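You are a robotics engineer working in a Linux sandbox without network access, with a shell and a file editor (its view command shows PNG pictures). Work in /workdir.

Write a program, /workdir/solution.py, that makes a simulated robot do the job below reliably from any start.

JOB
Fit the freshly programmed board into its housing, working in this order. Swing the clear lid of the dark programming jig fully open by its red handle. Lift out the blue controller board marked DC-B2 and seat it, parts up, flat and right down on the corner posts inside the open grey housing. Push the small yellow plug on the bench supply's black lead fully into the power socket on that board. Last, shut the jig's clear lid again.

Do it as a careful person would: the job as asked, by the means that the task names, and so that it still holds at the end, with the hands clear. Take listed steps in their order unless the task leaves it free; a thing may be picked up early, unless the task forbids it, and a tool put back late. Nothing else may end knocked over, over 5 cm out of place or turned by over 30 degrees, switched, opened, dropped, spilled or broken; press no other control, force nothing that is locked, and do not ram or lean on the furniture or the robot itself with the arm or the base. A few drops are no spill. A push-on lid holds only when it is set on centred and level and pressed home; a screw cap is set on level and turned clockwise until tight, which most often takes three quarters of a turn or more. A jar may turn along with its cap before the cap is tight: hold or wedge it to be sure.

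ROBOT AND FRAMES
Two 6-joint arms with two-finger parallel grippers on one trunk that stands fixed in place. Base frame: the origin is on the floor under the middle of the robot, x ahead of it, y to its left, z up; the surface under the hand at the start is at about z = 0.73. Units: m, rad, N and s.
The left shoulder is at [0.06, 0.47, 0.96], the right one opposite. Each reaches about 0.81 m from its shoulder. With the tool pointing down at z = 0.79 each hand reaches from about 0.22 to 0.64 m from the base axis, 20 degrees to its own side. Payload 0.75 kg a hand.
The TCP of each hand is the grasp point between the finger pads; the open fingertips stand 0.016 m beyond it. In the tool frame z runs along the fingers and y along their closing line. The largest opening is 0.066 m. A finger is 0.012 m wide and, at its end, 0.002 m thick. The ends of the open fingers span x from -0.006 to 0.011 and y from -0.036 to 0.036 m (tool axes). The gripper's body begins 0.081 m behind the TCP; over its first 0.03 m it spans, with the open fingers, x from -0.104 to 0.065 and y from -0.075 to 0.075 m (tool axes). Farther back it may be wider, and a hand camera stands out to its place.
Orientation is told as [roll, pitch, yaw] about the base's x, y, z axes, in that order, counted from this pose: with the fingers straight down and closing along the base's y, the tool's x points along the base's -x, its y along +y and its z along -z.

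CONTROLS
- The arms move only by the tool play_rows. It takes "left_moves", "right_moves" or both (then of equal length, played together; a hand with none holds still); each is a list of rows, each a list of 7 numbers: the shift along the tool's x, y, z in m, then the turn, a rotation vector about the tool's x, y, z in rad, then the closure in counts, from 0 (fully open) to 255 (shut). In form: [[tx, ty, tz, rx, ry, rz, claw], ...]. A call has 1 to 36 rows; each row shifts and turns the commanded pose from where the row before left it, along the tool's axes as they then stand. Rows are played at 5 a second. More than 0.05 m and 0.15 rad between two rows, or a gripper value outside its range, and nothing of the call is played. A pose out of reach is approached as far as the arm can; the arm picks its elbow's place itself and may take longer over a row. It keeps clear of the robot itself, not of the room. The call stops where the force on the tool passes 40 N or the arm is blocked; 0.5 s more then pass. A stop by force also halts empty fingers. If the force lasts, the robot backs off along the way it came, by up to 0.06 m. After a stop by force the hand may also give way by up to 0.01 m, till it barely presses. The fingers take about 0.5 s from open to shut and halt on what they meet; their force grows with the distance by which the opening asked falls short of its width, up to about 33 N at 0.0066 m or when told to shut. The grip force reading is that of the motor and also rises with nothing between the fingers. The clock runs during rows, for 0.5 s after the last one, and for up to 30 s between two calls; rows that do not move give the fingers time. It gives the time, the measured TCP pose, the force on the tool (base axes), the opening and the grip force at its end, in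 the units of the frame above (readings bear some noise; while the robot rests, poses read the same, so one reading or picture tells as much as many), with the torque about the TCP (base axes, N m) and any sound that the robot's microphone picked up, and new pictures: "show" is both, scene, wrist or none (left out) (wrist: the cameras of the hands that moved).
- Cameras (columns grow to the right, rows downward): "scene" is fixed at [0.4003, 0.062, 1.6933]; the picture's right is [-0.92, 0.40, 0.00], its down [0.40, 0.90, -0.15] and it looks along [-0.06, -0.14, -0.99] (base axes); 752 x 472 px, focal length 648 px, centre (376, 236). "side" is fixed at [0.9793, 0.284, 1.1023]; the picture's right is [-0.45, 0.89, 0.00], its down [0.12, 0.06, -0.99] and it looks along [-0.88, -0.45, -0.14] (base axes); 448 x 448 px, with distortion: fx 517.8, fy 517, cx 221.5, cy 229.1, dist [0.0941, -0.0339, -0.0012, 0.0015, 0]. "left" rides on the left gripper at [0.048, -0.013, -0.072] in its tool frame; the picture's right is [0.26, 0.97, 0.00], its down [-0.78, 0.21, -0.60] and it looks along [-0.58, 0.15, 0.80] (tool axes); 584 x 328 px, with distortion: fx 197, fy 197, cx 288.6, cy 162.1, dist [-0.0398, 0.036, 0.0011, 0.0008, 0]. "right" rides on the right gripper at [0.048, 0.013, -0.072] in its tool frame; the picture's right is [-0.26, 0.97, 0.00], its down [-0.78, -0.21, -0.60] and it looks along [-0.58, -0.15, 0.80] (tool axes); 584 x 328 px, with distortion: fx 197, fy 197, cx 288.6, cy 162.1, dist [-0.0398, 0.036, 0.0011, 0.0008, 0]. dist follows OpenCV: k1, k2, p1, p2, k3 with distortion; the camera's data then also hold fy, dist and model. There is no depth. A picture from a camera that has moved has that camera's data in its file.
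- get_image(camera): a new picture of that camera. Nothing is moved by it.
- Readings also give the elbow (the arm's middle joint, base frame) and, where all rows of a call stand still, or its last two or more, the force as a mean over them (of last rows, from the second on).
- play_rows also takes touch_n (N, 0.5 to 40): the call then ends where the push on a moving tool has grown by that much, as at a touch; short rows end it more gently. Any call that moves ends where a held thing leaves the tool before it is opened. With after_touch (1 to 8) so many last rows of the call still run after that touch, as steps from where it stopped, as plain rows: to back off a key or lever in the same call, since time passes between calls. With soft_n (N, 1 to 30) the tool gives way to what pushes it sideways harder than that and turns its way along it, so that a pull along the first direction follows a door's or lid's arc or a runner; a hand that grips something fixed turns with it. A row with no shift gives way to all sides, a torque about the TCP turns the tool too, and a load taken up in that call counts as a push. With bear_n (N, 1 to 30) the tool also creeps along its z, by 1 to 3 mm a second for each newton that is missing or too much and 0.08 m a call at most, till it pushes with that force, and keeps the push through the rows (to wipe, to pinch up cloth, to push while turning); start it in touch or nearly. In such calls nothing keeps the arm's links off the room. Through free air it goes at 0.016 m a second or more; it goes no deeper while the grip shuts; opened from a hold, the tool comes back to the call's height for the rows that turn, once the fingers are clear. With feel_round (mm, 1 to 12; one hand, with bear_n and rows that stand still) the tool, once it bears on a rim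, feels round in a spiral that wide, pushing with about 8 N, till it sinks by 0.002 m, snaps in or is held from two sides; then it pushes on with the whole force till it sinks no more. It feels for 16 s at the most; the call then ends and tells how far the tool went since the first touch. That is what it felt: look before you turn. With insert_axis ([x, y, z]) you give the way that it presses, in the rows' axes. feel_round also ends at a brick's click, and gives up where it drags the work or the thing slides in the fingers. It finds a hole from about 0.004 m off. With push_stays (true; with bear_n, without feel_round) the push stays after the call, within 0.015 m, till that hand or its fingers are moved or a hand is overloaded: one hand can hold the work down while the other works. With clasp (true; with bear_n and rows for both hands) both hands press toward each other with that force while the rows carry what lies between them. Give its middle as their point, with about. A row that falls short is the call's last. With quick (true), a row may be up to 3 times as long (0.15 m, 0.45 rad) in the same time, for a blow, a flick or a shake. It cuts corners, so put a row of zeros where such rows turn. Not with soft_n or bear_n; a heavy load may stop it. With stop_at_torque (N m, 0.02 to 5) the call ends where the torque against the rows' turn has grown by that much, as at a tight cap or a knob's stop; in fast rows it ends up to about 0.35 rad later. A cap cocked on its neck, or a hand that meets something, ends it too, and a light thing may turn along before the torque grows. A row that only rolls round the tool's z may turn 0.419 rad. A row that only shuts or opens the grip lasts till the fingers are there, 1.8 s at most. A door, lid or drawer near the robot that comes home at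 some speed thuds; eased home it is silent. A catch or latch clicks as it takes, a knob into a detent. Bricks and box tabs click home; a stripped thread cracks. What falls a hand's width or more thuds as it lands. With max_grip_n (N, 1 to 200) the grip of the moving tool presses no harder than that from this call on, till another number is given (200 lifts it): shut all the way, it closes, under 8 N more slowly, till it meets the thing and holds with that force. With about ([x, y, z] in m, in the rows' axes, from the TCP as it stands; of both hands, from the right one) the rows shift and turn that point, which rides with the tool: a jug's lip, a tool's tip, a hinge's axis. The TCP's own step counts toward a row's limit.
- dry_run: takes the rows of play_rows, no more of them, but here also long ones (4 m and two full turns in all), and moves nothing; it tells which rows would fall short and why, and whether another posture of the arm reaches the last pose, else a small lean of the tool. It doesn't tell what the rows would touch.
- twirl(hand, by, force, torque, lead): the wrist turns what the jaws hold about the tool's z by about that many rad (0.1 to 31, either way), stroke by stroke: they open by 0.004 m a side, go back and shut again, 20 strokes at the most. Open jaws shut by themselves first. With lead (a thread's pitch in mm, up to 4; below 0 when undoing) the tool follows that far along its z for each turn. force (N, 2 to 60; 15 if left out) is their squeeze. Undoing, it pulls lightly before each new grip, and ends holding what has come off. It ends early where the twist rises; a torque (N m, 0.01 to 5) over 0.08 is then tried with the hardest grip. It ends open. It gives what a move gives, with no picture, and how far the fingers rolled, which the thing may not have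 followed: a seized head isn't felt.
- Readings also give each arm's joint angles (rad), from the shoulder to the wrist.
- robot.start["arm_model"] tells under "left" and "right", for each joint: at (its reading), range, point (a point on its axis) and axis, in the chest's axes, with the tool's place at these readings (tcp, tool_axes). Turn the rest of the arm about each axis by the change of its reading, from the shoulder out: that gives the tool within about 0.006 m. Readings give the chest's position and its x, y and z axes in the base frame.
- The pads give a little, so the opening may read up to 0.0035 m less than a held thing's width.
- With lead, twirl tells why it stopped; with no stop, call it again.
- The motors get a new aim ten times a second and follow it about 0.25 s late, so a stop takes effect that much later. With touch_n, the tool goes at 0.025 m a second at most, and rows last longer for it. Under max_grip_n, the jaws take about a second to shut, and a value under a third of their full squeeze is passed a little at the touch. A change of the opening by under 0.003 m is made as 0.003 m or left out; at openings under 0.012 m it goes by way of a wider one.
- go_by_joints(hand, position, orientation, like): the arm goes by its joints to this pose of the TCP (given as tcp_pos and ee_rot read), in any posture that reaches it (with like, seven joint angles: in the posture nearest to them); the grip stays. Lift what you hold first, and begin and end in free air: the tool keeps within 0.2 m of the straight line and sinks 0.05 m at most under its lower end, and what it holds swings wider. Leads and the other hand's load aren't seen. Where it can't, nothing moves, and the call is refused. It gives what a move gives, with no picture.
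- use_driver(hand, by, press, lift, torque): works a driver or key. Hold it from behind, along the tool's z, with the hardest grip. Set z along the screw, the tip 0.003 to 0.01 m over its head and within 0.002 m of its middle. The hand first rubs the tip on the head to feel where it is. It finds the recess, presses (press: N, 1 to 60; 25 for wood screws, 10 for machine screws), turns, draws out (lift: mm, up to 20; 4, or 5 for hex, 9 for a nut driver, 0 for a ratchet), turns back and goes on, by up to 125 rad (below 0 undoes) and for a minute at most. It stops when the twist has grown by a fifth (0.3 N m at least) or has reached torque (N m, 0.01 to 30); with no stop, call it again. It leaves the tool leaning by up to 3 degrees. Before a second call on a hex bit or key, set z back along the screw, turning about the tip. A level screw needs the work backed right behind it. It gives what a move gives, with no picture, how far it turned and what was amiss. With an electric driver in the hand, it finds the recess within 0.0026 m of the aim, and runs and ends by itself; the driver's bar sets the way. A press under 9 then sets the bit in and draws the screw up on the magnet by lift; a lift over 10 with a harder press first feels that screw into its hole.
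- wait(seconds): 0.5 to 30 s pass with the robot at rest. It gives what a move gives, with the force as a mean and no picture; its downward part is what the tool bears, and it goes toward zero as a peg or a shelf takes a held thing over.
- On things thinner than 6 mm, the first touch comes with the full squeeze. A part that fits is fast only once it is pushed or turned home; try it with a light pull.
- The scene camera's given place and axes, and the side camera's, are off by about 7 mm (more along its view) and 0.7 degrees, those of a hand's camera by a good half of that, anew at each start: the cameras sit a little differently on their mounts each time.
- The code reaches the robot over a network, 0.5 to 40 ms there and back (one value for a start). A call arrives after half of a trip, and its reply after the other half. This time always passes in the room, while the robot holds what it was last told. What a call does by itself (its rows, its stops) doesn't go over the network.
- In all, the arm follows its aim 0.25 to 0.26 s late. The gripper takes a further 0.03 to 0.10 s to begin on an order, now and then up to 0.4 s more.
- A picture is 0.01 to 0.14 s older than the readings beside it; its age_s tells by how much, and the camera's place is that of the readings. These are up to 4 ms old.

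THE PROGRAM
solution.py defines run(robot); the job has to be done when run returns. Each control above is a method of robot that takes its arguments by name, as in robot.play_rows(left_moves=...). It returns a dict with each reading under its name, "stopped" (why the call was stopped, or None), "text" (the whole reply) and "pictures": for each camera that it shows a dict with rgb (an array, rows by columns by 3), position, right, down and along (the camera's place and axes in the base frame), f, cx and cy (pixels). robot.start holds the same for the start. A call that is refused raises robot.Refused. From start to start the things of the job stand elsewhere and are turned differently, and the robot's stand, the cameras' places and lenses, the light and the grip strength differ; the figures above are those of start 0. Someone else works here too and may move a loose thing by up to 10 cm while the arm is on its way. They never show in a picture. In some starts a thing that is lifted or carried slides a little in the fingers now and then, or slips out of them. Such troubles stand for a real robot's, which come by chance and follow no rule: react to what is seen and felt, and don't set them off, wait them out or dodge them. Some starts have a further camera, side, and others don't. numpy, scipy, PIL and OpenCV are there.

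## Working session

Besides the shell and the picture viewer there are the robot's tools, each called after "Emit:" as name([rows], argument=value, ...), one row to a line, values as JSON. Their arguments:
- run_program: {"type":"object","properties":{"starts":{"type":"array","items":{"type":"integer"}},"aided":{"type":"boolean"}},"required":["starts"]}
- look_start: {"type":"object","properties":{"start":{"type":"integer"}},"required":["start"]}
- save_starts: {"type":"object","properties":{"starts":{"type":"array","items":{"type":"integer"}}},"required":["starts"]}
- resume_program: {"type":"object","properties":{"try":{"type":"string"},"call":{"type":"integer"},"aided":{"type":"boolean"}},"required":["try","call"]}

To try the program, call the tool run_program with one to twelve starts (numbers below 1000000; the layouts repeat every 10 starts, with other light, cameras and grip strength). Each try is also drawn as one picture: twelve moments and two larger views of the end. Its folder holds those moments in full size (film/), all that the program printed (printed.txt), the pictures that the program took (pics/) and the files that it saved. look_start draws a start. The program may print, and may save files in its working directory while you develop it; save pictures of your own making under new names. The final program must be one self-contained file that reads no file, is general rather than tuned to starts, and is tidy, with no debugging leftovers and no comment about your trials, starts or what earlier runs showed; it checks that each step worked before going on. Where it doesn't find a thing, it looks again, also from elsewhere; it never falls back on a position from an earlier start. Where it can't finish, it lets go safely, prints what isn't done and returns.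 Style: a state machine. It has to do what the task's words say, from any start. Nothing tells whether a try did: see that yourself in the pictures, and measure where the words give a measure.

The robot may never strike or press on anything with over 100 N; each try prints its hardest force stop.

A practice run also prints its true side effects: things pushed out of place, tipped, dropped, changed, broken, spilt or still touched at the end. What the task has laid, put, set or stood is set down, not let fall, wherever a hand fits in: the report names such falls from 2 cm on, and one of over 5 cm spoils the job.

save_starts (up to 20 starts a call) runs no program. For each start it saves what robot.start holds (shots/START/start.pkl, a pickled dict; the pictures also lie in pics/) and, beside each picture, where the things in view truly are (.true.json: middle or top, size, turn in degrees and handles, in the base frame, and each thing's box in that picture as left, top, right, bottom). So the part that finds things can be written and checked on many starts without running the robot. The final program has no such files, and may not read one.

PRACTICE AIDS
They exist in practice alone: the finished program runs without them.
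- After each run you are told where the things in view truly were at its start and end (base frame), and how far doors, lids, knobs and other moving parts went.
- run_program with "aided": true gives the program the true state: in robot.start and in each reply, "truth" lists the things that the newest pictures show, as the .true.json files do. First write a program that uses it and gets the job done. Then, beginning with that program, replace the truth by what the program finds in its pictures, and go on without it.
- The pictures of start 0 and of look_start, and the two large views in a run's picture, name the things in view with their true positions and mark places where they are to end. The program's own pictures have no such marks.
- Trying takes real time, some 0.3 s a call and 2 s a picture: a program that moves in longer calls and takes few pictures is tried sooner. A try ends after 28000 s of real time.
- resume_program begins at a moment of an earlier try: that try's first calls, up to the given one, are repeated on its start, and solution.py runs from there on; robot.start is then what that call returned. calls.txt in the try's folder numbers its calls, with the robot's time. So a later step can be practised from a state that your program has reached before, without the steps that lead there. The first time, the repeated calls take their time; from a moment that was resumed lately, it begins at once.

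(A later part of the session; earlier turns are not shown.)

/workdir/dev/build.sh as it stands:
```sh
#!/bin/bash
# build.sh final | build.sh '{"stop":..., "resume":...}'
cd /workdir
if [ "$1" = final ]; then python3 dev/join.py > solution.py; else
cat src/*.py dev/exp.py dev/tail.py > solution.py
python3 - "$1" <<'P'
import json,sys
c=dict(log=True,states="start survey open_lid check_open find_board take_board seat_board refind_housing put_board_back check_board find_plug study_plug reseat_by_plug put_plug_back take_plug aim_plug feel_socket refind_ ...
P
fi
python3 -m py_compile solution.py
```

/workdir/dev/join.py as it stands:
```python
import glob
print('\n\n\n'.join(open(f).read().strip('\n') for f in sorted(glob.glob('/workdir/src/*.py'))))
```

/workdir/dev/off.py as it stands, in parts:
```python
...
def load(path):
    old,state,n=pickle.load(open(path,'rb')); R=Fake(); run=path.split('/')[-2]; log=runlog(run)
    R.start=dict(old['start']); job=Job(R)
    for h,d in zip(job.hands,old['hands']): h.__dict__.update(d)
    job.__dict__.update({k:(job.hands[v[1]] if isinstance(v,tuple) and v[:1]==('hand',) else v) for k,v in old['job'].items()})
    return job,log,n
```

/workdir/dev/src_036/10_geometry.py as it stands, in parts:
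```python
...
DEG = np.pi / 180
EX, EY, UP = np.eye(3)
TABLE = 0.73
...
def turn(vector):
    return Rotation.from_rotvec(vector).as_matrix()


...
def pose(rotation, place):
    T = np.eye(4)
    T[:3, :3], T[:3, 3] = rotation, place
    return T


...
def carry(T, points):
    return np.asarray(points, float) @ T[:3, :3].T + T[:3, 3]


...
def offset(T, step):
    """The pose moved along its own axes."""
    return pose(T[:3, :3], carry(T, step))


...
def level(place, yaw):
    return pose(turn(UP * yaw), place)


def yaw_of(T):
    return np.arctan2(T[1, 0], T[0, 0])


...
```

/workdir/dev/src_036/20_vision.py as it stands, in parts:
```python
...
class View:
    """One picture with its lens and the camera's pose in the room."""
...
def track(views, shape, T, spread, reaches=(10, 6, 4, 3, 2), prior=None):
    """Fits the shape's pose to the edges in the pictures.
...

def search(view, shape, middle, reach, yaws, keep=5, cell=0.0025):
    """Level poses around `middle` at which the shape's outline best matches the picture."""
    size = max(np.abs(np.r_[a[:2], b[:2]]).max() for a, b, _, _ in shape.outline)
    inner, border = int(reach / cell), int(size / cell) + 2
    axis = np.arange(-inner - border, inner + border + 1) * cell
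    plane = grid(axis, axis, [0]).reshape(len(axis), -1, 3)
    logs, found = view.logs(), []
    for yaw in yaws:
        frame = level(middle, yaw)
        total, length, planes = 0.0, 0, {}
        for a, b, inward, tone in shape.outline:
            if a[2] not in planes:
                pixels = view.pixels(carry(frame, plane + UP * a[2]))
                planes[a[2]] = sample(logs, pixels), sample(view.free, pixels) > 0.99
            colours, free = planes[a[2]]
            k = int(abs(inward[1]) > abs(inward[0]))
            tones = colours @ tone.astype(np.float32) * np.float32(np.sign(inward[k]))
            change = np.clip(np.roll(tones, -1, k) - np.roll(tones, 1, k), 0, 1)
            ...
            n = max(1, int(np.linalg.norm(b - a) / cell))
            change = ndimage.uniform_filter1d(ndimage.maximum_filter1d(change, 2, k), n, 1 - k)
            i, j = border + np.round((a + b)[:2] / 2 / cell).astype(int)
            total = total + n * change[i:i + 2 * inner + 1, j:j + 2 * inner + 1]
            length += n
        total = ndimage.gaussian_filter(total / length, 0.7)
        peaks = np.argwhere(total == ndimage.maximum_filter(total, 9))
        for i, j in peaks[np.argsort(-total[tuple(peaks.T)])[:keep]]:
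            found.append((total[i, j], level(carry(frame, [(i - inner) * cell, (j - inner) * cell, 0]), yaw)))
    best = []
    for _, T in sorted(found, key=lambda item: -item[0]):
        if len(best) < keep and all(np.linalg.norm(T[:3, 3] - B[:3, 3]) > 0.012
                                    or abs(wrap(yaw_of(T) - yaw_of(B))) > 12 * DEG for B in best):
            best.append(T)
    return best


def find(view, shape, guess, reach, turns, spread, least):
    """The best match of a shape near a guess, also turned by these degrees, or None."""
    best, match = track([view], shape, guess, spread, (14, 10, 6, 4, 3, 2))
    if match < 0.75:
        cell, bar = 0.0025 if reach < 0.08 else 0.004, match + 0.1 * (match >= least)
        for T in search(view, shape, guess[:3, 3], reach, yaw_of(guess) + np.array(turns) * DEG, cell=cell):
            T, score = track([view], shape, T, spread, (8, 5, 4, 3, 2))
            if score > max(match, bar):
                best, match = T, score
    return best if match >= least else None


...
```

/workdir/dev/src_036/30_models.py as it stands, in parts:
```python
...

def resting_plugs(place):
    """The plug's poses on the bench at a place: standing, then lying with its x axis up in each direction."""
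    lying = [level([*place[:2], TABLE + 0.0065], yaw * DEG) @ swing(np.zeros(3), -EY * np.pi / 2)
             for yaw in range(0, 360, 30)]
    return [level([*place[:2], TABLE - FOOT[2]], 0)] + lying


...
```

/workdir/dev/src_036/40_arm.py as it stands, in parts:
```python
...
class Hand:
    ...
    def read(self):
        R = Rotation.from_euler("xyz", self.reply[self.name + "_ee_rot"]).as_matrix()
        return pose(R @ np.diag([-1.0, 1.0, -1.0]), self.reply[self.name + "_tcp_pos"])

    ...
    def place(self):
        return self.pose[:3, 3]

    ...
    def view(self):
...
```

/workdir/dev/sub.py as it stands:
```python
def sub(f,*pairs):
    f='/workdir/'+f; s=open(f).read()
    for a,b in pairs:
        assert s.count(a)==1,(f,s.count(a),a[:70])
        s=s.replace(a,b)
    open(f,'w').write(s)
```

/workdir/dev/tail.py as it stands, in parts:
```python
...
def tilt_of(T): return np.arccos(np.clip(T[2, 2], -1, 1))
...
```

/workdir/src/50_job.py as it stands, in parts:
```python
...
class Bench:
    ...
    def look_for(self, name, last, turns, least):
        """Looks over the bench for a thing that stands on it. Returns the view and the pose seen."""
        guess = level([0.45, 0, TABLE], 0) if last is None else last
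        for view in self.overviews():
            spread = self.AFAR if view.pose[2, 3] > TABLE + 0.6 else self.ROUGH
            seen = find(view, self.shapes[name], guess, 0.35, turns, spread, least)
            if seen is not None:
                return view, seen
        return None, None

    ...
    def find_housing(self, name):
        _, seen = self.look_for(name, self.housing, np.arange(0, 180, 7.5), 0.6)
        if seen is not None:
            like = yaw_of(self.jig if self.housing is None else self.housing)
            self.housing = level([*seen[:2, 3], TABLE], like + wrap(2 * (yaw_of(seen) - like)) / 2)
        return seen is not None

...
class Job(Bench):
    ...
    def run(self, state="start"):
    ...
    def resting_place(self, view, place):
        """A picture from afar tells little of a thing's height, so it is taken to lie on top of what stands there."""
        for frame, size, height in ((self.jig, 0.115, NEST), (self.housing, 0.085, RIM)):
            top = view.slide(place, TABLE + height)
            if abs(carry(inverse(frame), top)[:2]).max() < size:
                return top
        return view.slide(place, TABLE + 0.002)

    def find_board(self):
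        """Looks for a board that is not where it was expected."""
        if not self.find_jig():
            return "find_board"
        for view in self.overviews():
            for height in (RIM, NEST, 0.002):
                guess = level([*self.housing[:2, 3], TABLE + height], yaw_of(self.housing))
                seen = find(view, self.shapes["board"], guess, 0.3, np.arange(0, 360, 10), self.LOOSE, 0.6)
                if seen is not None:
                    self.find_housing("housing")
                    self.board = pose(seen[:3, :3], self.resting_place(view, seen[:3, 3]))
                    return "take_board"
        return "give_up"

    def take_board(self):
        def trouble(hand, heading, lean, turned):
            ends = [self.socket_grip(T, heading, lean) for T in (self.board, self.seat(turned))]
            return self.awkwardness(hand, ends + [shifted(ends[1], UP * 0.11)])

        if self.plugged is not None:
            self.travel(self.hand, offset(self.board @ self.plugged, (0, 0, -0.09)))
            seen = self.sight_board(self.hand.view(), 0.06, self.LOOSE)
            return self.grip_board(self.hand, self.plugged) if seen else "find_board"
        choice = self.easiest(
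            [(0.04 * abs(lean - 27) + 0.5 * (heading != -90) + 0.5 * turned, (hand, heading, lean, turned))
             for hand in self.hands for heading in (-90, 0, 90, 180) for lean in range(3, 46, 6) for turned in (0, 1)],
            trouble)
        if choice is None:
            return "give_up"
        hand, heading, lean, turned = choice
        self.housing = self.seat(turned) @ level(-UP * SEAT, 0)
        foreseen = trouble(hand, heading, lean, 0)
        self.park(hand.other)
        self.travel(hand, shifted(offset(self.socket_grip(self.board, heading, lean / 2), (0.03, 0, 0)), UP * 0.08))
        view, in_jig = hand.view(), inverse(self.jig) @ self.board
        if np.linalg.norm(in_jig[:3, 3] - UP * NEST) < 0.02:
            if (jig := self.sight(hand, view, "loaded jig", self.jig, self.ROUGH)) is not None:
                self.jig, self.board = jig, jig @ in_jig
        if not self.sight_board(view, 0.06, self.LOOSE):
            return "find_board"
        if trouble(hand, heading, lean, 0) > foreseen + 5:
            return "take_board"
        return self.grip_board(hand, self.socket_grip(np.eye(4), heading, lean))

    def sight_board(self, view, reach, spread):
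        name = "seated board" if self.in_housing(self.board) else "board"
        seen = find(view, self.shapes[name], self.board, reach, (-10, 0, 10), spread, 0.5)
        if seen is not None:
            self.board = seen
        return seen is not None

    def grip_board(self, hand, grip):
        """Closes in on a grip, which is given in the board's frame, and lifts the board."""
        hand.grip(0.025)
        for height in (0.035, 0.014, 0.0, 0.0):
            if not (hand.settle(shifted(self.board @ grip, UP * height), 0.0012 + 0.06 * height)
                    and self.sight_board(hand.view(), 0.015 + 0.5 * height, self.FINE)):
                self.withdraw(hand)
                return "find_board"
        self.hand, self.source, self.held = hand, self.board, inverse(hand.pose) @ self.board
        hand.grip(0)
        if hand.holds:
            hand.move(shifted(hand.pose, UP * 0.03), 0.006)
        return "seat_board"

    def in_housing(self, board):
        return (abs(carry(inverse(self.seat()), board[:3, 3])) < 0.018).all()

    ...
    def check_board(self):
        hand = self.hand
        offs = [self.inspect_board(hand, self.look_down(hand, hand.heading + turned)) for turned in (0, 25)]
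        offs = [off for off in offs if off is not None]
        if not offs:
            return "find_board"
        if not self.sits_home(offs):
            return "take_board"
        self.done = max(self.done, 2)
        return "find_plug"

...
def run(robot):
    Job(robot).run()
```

```bash
cd /workdir && cat dev/off.py dev/ld.py; head -30 dev/wp.py; sed -n '/^def board_shape/,/^def jig_shape/p' src/30_models.py | head -70; sed -n 40,92p src/10_geometry.py | grep -A3 '^def ' | grep -v '^--' | grep -v '^$'
```

```text
# offline: load a Job from a state pickle
exec(open('/workdir/dev/ld.py').read())
import __main__
class Fake:
    class Refused(Exception): pass
def load(path):
    old,state,n=pickle.load(open(path,'rb')); R=Fake(); run=path.split('/')[-2]; log=runlog(run)
    R.start=dict(old['start']); job=Job(R)
    for h,d in zip(job.hands,old['hands']): h.__dict__.update(d)
    job.__dict__.update({k:(job.hands[v[1]] if isinstance(v,tuple) and v[:1]==('hand',) else v) for k,v in old['job'].items()})
    return job,log,n
import glob,pickle,json,sys
for _f in sorted(glob.glob('/workdir/src/*.py')): exec(compile(open(_f).read(),_f,'exec'))
np.set_printoptions(precision=4,suppress=True,linewidth=200)
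def tilt_of(T): return np.arccos(np.clip(T[2, 2], -1, 1))
def rpose(r,h): return pose(Rotation.from_euler('xyz',r[h+'_ee_rot']).as_matrix()@np.diag([-1.,1,-1]),r[h+'_tcp_pos'])
def save(f,img): cv2.imwrite(f,np.clip(img,0,255).astype(np.uint8)[...,::-1])
def tile(I,cols):
    h=max(i.shape[0] for i in I); w=max(i.shape[1] for i in I); I=[np.pad(i,((0,h-i.shape[0]),(0,w-i.shape[1]),(0,0))) for i in I]
    while len(I)%cols: I.append(0*I[0])
    return np.vstack([np.hstack(I[i:i+cols]) for i in range(0,len(I),cols)])
exec(open('/workdir/dev/draw.py').read())
def rect(V,M,z,xs,ys,res,g=0.7,step=0.01):
    X,Y=np.meshgrid(np.arange(xs[0],xs[1],res),np.arange(ys[1],ys[0],-res))
    im=(255*(np.clip(sample(V.rgb,V.project(carry(M,np.stack([X,Y,0*X+z],-1)))),0,255)/255)**g).astype(np.uint8)
    for x in np.arange(-30,31)*step:
        for y in np.arange(-30,31)*step: cv2.drawMarker(im,(int(round((x-xs[0])/res)),int(round((ys[1]-y)/res))),(255,0,0) if abs(x*y)>1e-9 else (255,255,0),cv2.MARKER_CROSS,5)
    return im
def truth(s):
    T={}
    for f in glob.glob(f'/workdir/shots/{s}/pics/*.true.json'):
        for t in json.load(open(f))['things']:
            if 'centre' in t: T[t['name']]=t
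    return T
def shot(s): return pickle.load(open(f'/workdir/shots/{s}/start.pkl','rb'))
def wrist(r,h,C):
    V=View(r['pictures'][h]); V.pose=rpose(r,h)@C
    for hull in finger_hulls(r[h+'_width']): V.cover(carry(rpose(r,h),hull))
    return V
def calib(r,h):
    V=View(r['pictures'][h]); C=inverse(rpose(r,h))@V.pose; V.pose=np.eye(4)
    return inverse(track([V],finger_shape(r[h+'_width']),inverse(C),[.005]*3+[.004]*3,(20,14,10,6,4,3,2))[0])
def runlog(run):
    """call number -> last readings merged with that call's pictures"""
    d=pickle.load(open(f'/workdir/runs/{run}/log.pkl','rb')); last=d["start"]; out={0:last}
    for n,k,kw,r in d['log']:
        last=dict(last,**r); out[n]=last
    return out
def bundle(sh,views,fixed=lambda r:False,sig=3.0,reaches=(7,5,4,3,3),minn=8):
    R0=np.array(sh.rows); key=lambda r:(tuple(np.round(r[:3]-(r[:3]@r[3:6])*r[3:6],5)),tuple(np.round(r[3:15],2)))
    keys=list(dict.fromkeys(key(r) for r in R0)); g=np.array([keys.index(key(r)) for r in R0]); nE=len(keys)
    s=np.array([0.02 if fixed(R0[list(g).index(i)]) else sig for i in range(nE)]).repeat(3)
    X=np.zeros((nE,3)); Ms=[M for V,M in views]
    tagged=Shape(); tagged.boxes=sh.boxes; tagged.rows=np.c_[R0,g]
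    for reach in reaches:
        A=[];b=[];W=[];G=[];Q=[]
        for vi,(V,_) in enumerate(views):
            M=Ms[vi]; rows=tagged.visible(V,M).copy()
            if not len(rows): continue
            gi=rows[:,16].astype(int); rows[:,:3]+=X[gi]*1e-3
            px,ac,m=edge_profiles(V,rows,M,reach); mid=m[:,1:-1]; k=mid.argmax(1); n=np.arange(len(k))
            l,c,r=m[n,k],m[n,k+1],m[n,k+2]; f=k-reach+np.clip(.5*(r-l)/np.maximum(2*c-l-r,1e-6),-.5,.5)
            Jr=np.zeros((len(k),3*nE+6*len(views)))
            for j,e in enumerate(np.eye(3)): Jr[n,3*gi+j]=np.sum((V.project(carry(M,rows[:,:3]+1e-4*e))-px)*ac,1)*10
            for j,e in enumerate(1e-5*np.eye(6)): Jr[:,3*nE+6*vi+j]=np.sum((V.project(carry(M@pose(turn(e[3:]),e[:3]),rows[:,:3]))-px)*ac,1)*100
            A.append(Jr);b.append(f);W.append(np.clip(1.5*c-.5,0,1)*(c>=l)*(c>=r));G.append(gi);Q.append(c)
        A=np.vstack(A);b=np.concatenate(b);W=np.concatenate(W);G=np.concatenate(G);Q=np.concatenate(Q); w=W/(1+(b/reach*2)**2)
        P=np.r_[1/s**2,np.tile([1/20**2]*3+[1/50**2]*3,len(views))]*3; x0=np.r_[X.ravel(),np.zeros(6*len(views))]
        for _ in range(5):
            x=np.linalg.solve(A.T*w@A+np.diag(P),A.T@(w*b)-P*x0); e=b-A@x; w=W/(1+(e/(.25*reach))**2)**2
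        X+=x[:3*nE].reshape(-1,3)
        for vi in range(len(views)): d=x[3*nE+6*vi:][:6]*1e-3; Ms[vi]=Ms[vi]@pose(turn(d[3:]),d[:3])
    for i,k in enumerate(keys):
        m=G==i
        if m.sum()>=minn: print((np.array(k[0])*1e3).round(1),'xyz'[np.argmax(np.abs(k[1][:3]))],'->',(np.array(k[0])*1e3+X[i]).round(1),int((W[m]>.3).sum()),'/',m.sum(),'r',np.median(Q[m]).round(1),'mad',np.median(abs(e[m])).round(2))
    return Ms
# replay in-hand plug tracking: narrow vs wide
exec(open('dev/pv.py').read()); import sys
def go(run):
    raw=pickle.load(open(f'/workdir/runs/{run}/log.pkl','rb'))['log']
    sts=sorted(glob.glob(f'runs/{run}/st_*.pkl'),key=lambda s:int(s.split('st_')[-1].split('_')[0])); ns=[int(s.split('st_')[-1].split('_')[0]) for s in sts]+[9999]
    o=[]
    for k,f in enumerate(sts):
        if 'aim_plug' not in f: continue
        job,log,n=load(f); hand=job.hand
        for m,c,kw,r in raw:
            if ns[k]<m<=ns[k+1] and c=='get_image' and kw['camera']==hand.name:
                class R:
                    def get_image(s,camera): hand.reply=log[m]; return r
                hand.robot=R(); view=hand.view(); e=hand.pose@job.held; sh=job.shapes['plug']
                a,ma=track([view],sh,e,[0.002, 0.001, 0.0005, 0.03, 0.06, 0.001], (12, 8, 6, 4, 3, 2), hand.pose @ job.pinched)
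                b,mb=max((track([view],sh,offset(e,UP*z),[0.002, 0.001, 0.004, 0.03, 0.2, 0.001], (16,12, 8, 6, 4, 3, 2)) for z in (0,.005)),key=lambda f:f[1])
                d=inverse(e)@b; o.append(f'{m}:{ma:.2f}/{mb:.2f}'+(f'[{d[0,3]*1e3:.1f} {d[2,3]*1e3:.1f} {turn_vector(d[:3,:3])[1]/DEG:.0f}]' if mb>ma+.1 else ''))
    return run[1:]+' '+' '.join(o)
from multiprocessing import Pool
runs=sys.argv[1:] or [r.split('/')[1] for r in sorted(glob.glob('runs/02[89]_*')+glob.glob('runs/03[014]*')) if glob.glob(r+'/st_*_aim_plug.pkl')]
for s in Pool(2).imap(go,runs): print(s,flush=True)
def board_shape(socket=True):
    shape = Shape(0.002)
    for z, walls in ((-0.0016, 1), (0, -1)):
        shape.rectangle((-0.05, 0.05), (-0.035, 0.035), z, 3 * BLUER, 0.002, walls, "lrf", outline=not z)
    shape.edge((-0.034, -0.0255, 0), (0.034, -0.0255, 0), UP - EY, 3 * GREENER, EY)
    shape.rectangle((-0.035, 0.035), (-0.0335, -0.0255), 0.0098, 4 * GREENER, outline=True, sides="lrb")
    shape.edge((-0.034, -0.0255, 0.0098), (0.034, -0.0255, 0.0098), -EY, 4 * LIGHTER, UP, outline=True)
    shape.box((-0.035, 0.035), (-0.0335, -0.0255), (0, 0.0098))
    if socket:
        shape.spacing = 0.0012
        x, y, z = SOCKET
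        block(shape, (x - 0.0065, x + 0.0065), (y - 0.0065, y + 0.0065), (0, z), -2 * BLUER - 2 * LIGHTER)
        for angle in np.arange(8) * np.pi / 4:
            out, side = turn(UP * angle)[:, :2].T
            shape.edge(SOCKET + 0.0045 * out - 0.001 * side, SOCKET + 0.0045 * out + 0.001 * side,
                       -out, 2 * LIGHTER, UP)
    return shape


def guides(shape, z, tone):
    """The tops of the four angles that hold the board's corners."""
    for x in (-1, 1):
        for y in (-1, 1):
            shape.edge((0.054 * x, 0.026 * y, z), (0.054 * x, 0.040 * y, z), EX, tone, UP, 0.004)
            shape.edge((0.041 * x, 0.0393 * y, z), (0.055 * x, 0.0393 * y, z), EY, tone, UP, 0.004)


class HandleShape(Shape):
    """The red arch as a string of beads, whose outline depends on the view."""

    RADIUS = 0.0048

    def __init__(self):
        super().__init__()
        self.beads = np.vstack([np.linspace(a, b, int(np.linalg.norm(b - a) / 0.0015) + 1, endpoint=False)
                                for a, b in zip(ARCH, ARCH[1:])])

    def visible(self, view, M):
        eye, angles = inverse(M)[:3, 3], np.arange(24)[:, None, None] * np.pi / 12
        sight = unit(self.beads - eye)
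        side = unit(np.cross(sight, EY))
        out = np.cos(angles) * side + np.sin(angles) * np.cross(sight, side)
        points, along = (self.beads + self.RADIUS * out).reshape(-1, 3), np.cross(sight, out).reshape(-1, 3)
        gaps = np.linalg.norm(np.cross(unit(points - eye)[:, None], self.beads - eye), axis=2)
        rim = (gaps.min(1) > 0.99 * self.RADIUS) & (points[:, 2] > ARCH[0, 2] + 0.003)
        self.rows = [[*point, *tangent, *-normal, 0, 0, 0, *(2 * REDDER), 0]
                     for point, tangent, normal in zip(points[rim], along[rim], out.reshape(-1, 3)[rim])]
        return super().visible(view, M)


def jig_shape(shut):
def inverse(T):
    return np.linalg.inv(T)
def carry(T, points):
    return np.asarray(points, float) @ T[:3, :3].T + T[:3, 3]
def shifted(T, offset):
    return pose(T[:3, :3], T[:3, 3] + offset)
def offset(T, step):
    """The pose moved along its own axes."""
    return pose(T[:3, :3], carry(T, step))
def swing(point, vector):
    """The motion that turns by a rotation vector about a point."""
    R = turn(vector)
    return pose(R, point - R @ np.asarray(point, float))
def level(place, yaw):
    return pose(turn(UP * yaw), place)
def yaw_of(T):
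    return np.arctan2(T[1, 0], T[0, 0])
def wrap(angle):
    return (angle + np.pi) % (2 * np.pi) - np.pi
def tool(place, heading, lean, roll=0.0):
    """Tool pose whose fingers lean from straight down toward a heading (degrees)."""
    R = turn(UP * heading * DEG) @ turn(EX * roll * DEG) @ turn(-EY * lean * DEG)
    return pose(R @ np.diag([-1.0, 1.0, -1.0]), place)
def between(A, B, step, angle):
    """Evenly spaced poses from A (left out) to B."""
    w, d = turn_vector(A[:3, :3].T @ B[:3, :3]), B[:3, 3] - A[:3, 3]
    n = max(1, int(np.ceil(max(np.linalg.norm(d) / step, np.linalg.norm(w) / angle))))
def grid(*axes):
    return np.stack(np.meshgrid(*axes, indexing="ij"), -1).reshape(-1, len(axes))
```

```bash
cd /workdir && python3 - <<'EOF'
exec(open('dev/sub.py').read())
sub('src/20_vision.py',
('''def search(view, shape, middle, reach, yaws, keep=5, cell=0.0025):
    """Level poses around `middle` at which the shape's outline best matches the picture."""
''','''def search(view, shape, guess, reach, turns, keep=5):
    """Poses in the plane of a guess, also turned by these degrees, at which the shape's outline matches best."""
    cell = 0.0025 if reach < 0.08 else 0.004
'''),
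('''    for yaw in yaws:
        frame = level(middle, yaw)
''','''    for turned in turns:
        frame = guess @ level(np.zeros(3), turned * DEG)
'''),
('level(carry(frame, [(i - inner) * cell, (j - inner) * cell, 0]), yaw)','offset(frame, [(i - inner) * cell, (j - inner) * cell, 0])'),
('''def find(view, shape, guess, reach, turns, spread, least):
    """The best match of a shape near a guess, also turned by these degrees, or None."""
    best, match = track([view], shape, guess, spread, (14, 10, 6, 4, 3, 2))
    if match < 0.75:
        cell, bar = 0.0025 if reach < 0.08 else 0.004, match + 0.1 * (match >= least)
        for T in search(view, shape, guess[:3, 3], reach, yaw_of(guess) + np.array(turns) * DEG, cell=cell):
''','''def find(view, shape, guess, reach, turns, spread, least, others=()):
    """The best match of a shape near a guess or, failing that, near the other guesses; or None."""
    best, match = track([view], shape, guess, spread, (14, 10, 6, 4, 3, 2))
    bar = match + 0.1 * (match >= least)
    for frame in (guess, *others):
        if match >= 0.75:
            break
        for T in search(view, shape, frame, reach, turns):
'''))
sub('src/30_models.py',
('''def resting_plugs(place):
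''','''def askew(board):
    """Other ways in which a board that has fallen may lie at about that place."""
    return [level(board[:3, 3] + UP * rise, yaw_of(board)) @ pose(turn(axis * tilt * DEG), np.zeros(3))
            for axis, tilt in [(EX, 0)] + [(axis, tilt) for tilt in (22, -22, 45, -45) for axis in (EY, EX)]
            for rise in (0, -0.02, 0.02, -0.04)]


def resting_plugs(place):
'''))
sub('src/50_job.py',
('''        guess = level([0.45, 0, TABLE], 0) if last is None else last
''','''        guess, reach = (level([0.45, 0, TABLE], 0), 0.35) if last is None else (last, 0.13)
'''),
('guess, 0.35, turns, spread, least)','guess, reach, turns, spread, least)'),
('''np.arange(0, 360, 10), self.LOOSE, 0.6)''','''np.arange(0, 360, 10), self.LOOSE, 0.55)'''),
('''                    self.find_housing("housing")
                    self.board = pose(seen[:3, :3], self.resting_place(view, seen[:3, 3]))
''','''                    self.board = level(self.resting_place(view, seen[:3, 3]), yaw_of(seen))
'''),
('''    def sight_board(self, view, reach, spread):
        name = "seated board" if self.in_housing(self.board) else "board"
        seen = find(view, self.shapes[name], self.board, reach, (-10, 0, 10), spread, 0.5)
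''','''    def sight_board(self, view, first=False):
        """Finds the board from near by. At first sight it may be well off and lie askew."""
        shape = self.shapes["seated board" if self.in_housing(self.board) else "board"]
        if first:
            seen = find(view, shape, self.board, 0.05, (-10, 0, 10), self.LOOSE, 0.68 - 0.04 * self.repeats,
                        askew(self.board))
        else:
            seen = find(view, shape, self.board, 0.02, (-10, 0, 10), self.FINE, 0.5)
'''),
('self.sight_board(view, 0.06, self.LOOSE)','self.sight_board(view, first=True)'),
('self.sight_board(self.hand.view(), 0.06, self.LOOSE)','self.sight_board(self.hand.view(), first=True)'),
('self.sight_board(hand.view(), 0.015 + 0.5 * height, self.FINE)','self.sight_board(hand.view())'),
('''        if not offs:
            return "find_board"
''','''        if not offs:
            return "check_board" if self.visits["check_board"] % 2 and self.find_housing("housing") else "find_board"
'''))
EOF
cat > dev/bt.py <<'EOF'
# offline: first wrist sight of the board after each take_board
exec(open('dev/off.py').read()); import time
def go(run):
    raw=pickle.load(open(f'/workdir/runs/{run}/log.pkl','rb'))['log']
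    sts=sorted(glob.glob(f'runs/{run}/st_*_take_board.pkl'),key=lambda s:int(s.split('st_')[-1].split('_')[0])); o=[]
    for f in sts[:7]:
        job,log,n=load(f); tr=None
        for m,c,kw,r in raw:
            for t in r.get('truth') or []:
                if t['name']=='controller board' and 'centre' in t and (m<=n+4): tr=t
            if m>n and c=='get_image': break
        if kw['camera']=='scene' or tr is None: continue
        hand=job.hands[kw['camera']=='right']
        class R:
            def get_image(s,camera): hand.reply=log[m]; return r
        hand.robot=R(); view=hand.view()
        if n>60 and job.plugged is None:
            c=np.array(tr['centre'])-[0,0,.004]; sc=View(log[0]['pictures']['scene'])
            if abs(job.housing[:2,3]-[.4,-.12]).max()>.12: job.housing=level([.41,-.085,TABLE],.78)
            job.board=level(job.resting_place(sc,c+np.r_[np.random.default_rng(n).normal(0,.006,2),0]),(tr['yaw']+180)*DEG)
        job.repeats=4; t0=time.time(); z0=job.board[2,3]; ok=job.sight_board(view,True)
        sh=job.shapes["seated board" if job.in_housing(job.board) else "board"]
        sc=track([view],sh,job.board,job.LOOSE,(3,2))[1]; e=(carry(job.board,UP*.004)-tr['centre'])*1e3
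        o.append(f"{m}:{'' if ok else 'NONE '}{sc:.2f} e{np.linalg.norm(e):.0f} t{tilt_of(job.board)/DEG:.0f}/{tr['tilt']} dz{(job.board[2,3]-z0)*1e3:.0f} {time.time()-t0:.0f}s")
    return run[1:]+' '+' | '.join(o)
from multiprocessing import Pool
for s in Pool(3).imap(go,[r.split('/')[1] for a in sys.argv[1:] for r in sorted(glob.glob(f'runs/{a}*')) if glob.glob(r+'/log.pkl')]): print(s,flush=True)
EOF
nproc; python3 dev/bt.py 042
```

```text
2
42_start420 50:0.94 e16 t2/0 dz3 0s | 78:0.92 e8 t4/5 dz5 0s
42_start421 48:0.94 e9 t1/0 dz0 0s | 81:0.96 e12 t1/0 dz-0 0s
42_start422 52:0.95 e26 t3/0 dz3 0s | 78:0.95 e12 t1/0 dz1 0s
42_start423 48:0.94 e16 t2/0 dz-1 0s | 78:0.87 e8 t28/27 dz24 1s | 91:0.79 e7 t30/27 dz27 2s | 97:0.86 e9 t28/27 dz25 0s | 103:0.79 e7 t30/27 dz26 2s | 109:0.89 e8 t28/27 dz26 0s
42_start424 49:0.94 e19 t3/0 dz7 0s | 85:0.85 e11 t7/6 dz-9 0s | 114:0.88 e10 t6/6 dz-9 0s
42_start426 48:0.93 e16 t3/0 dz-1 0s | 76:0.92 e14 t1/0 dz3 0s
42_start427 49:0.93 e17 t1/0 dz-5 0s | 79:0.91 e14 t2/0 dz-5 0s | 95:0.93 e14 t2/0 dz-2 0s | 108:NONE 0.00 e5 t0/0 dz0 1s | 123:0.93 e15 t1/0 dz-1 0s | 136:NONE 0.00 e6 t0/0 dz0 1s | 149:0.00 e55 t25/0 dz-23 1s
42_start429 48:0.94 e8 t2/0 dz1 0s | 74:0.93 e8 t26/28 dz29 1s | 93:0.88 e13 t7/5 dz-8 0s
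```

```bash
cd /workdir && dev/build.sh '{"key":"b","dropboard":[[2,0.22],[2,0.3],[2,0.37],[2,0.45],[2,0.52],[2,0.6],[2,0.95],[3,1.0]],"stop":"find_plug"}'
```

```text
(no output)
```

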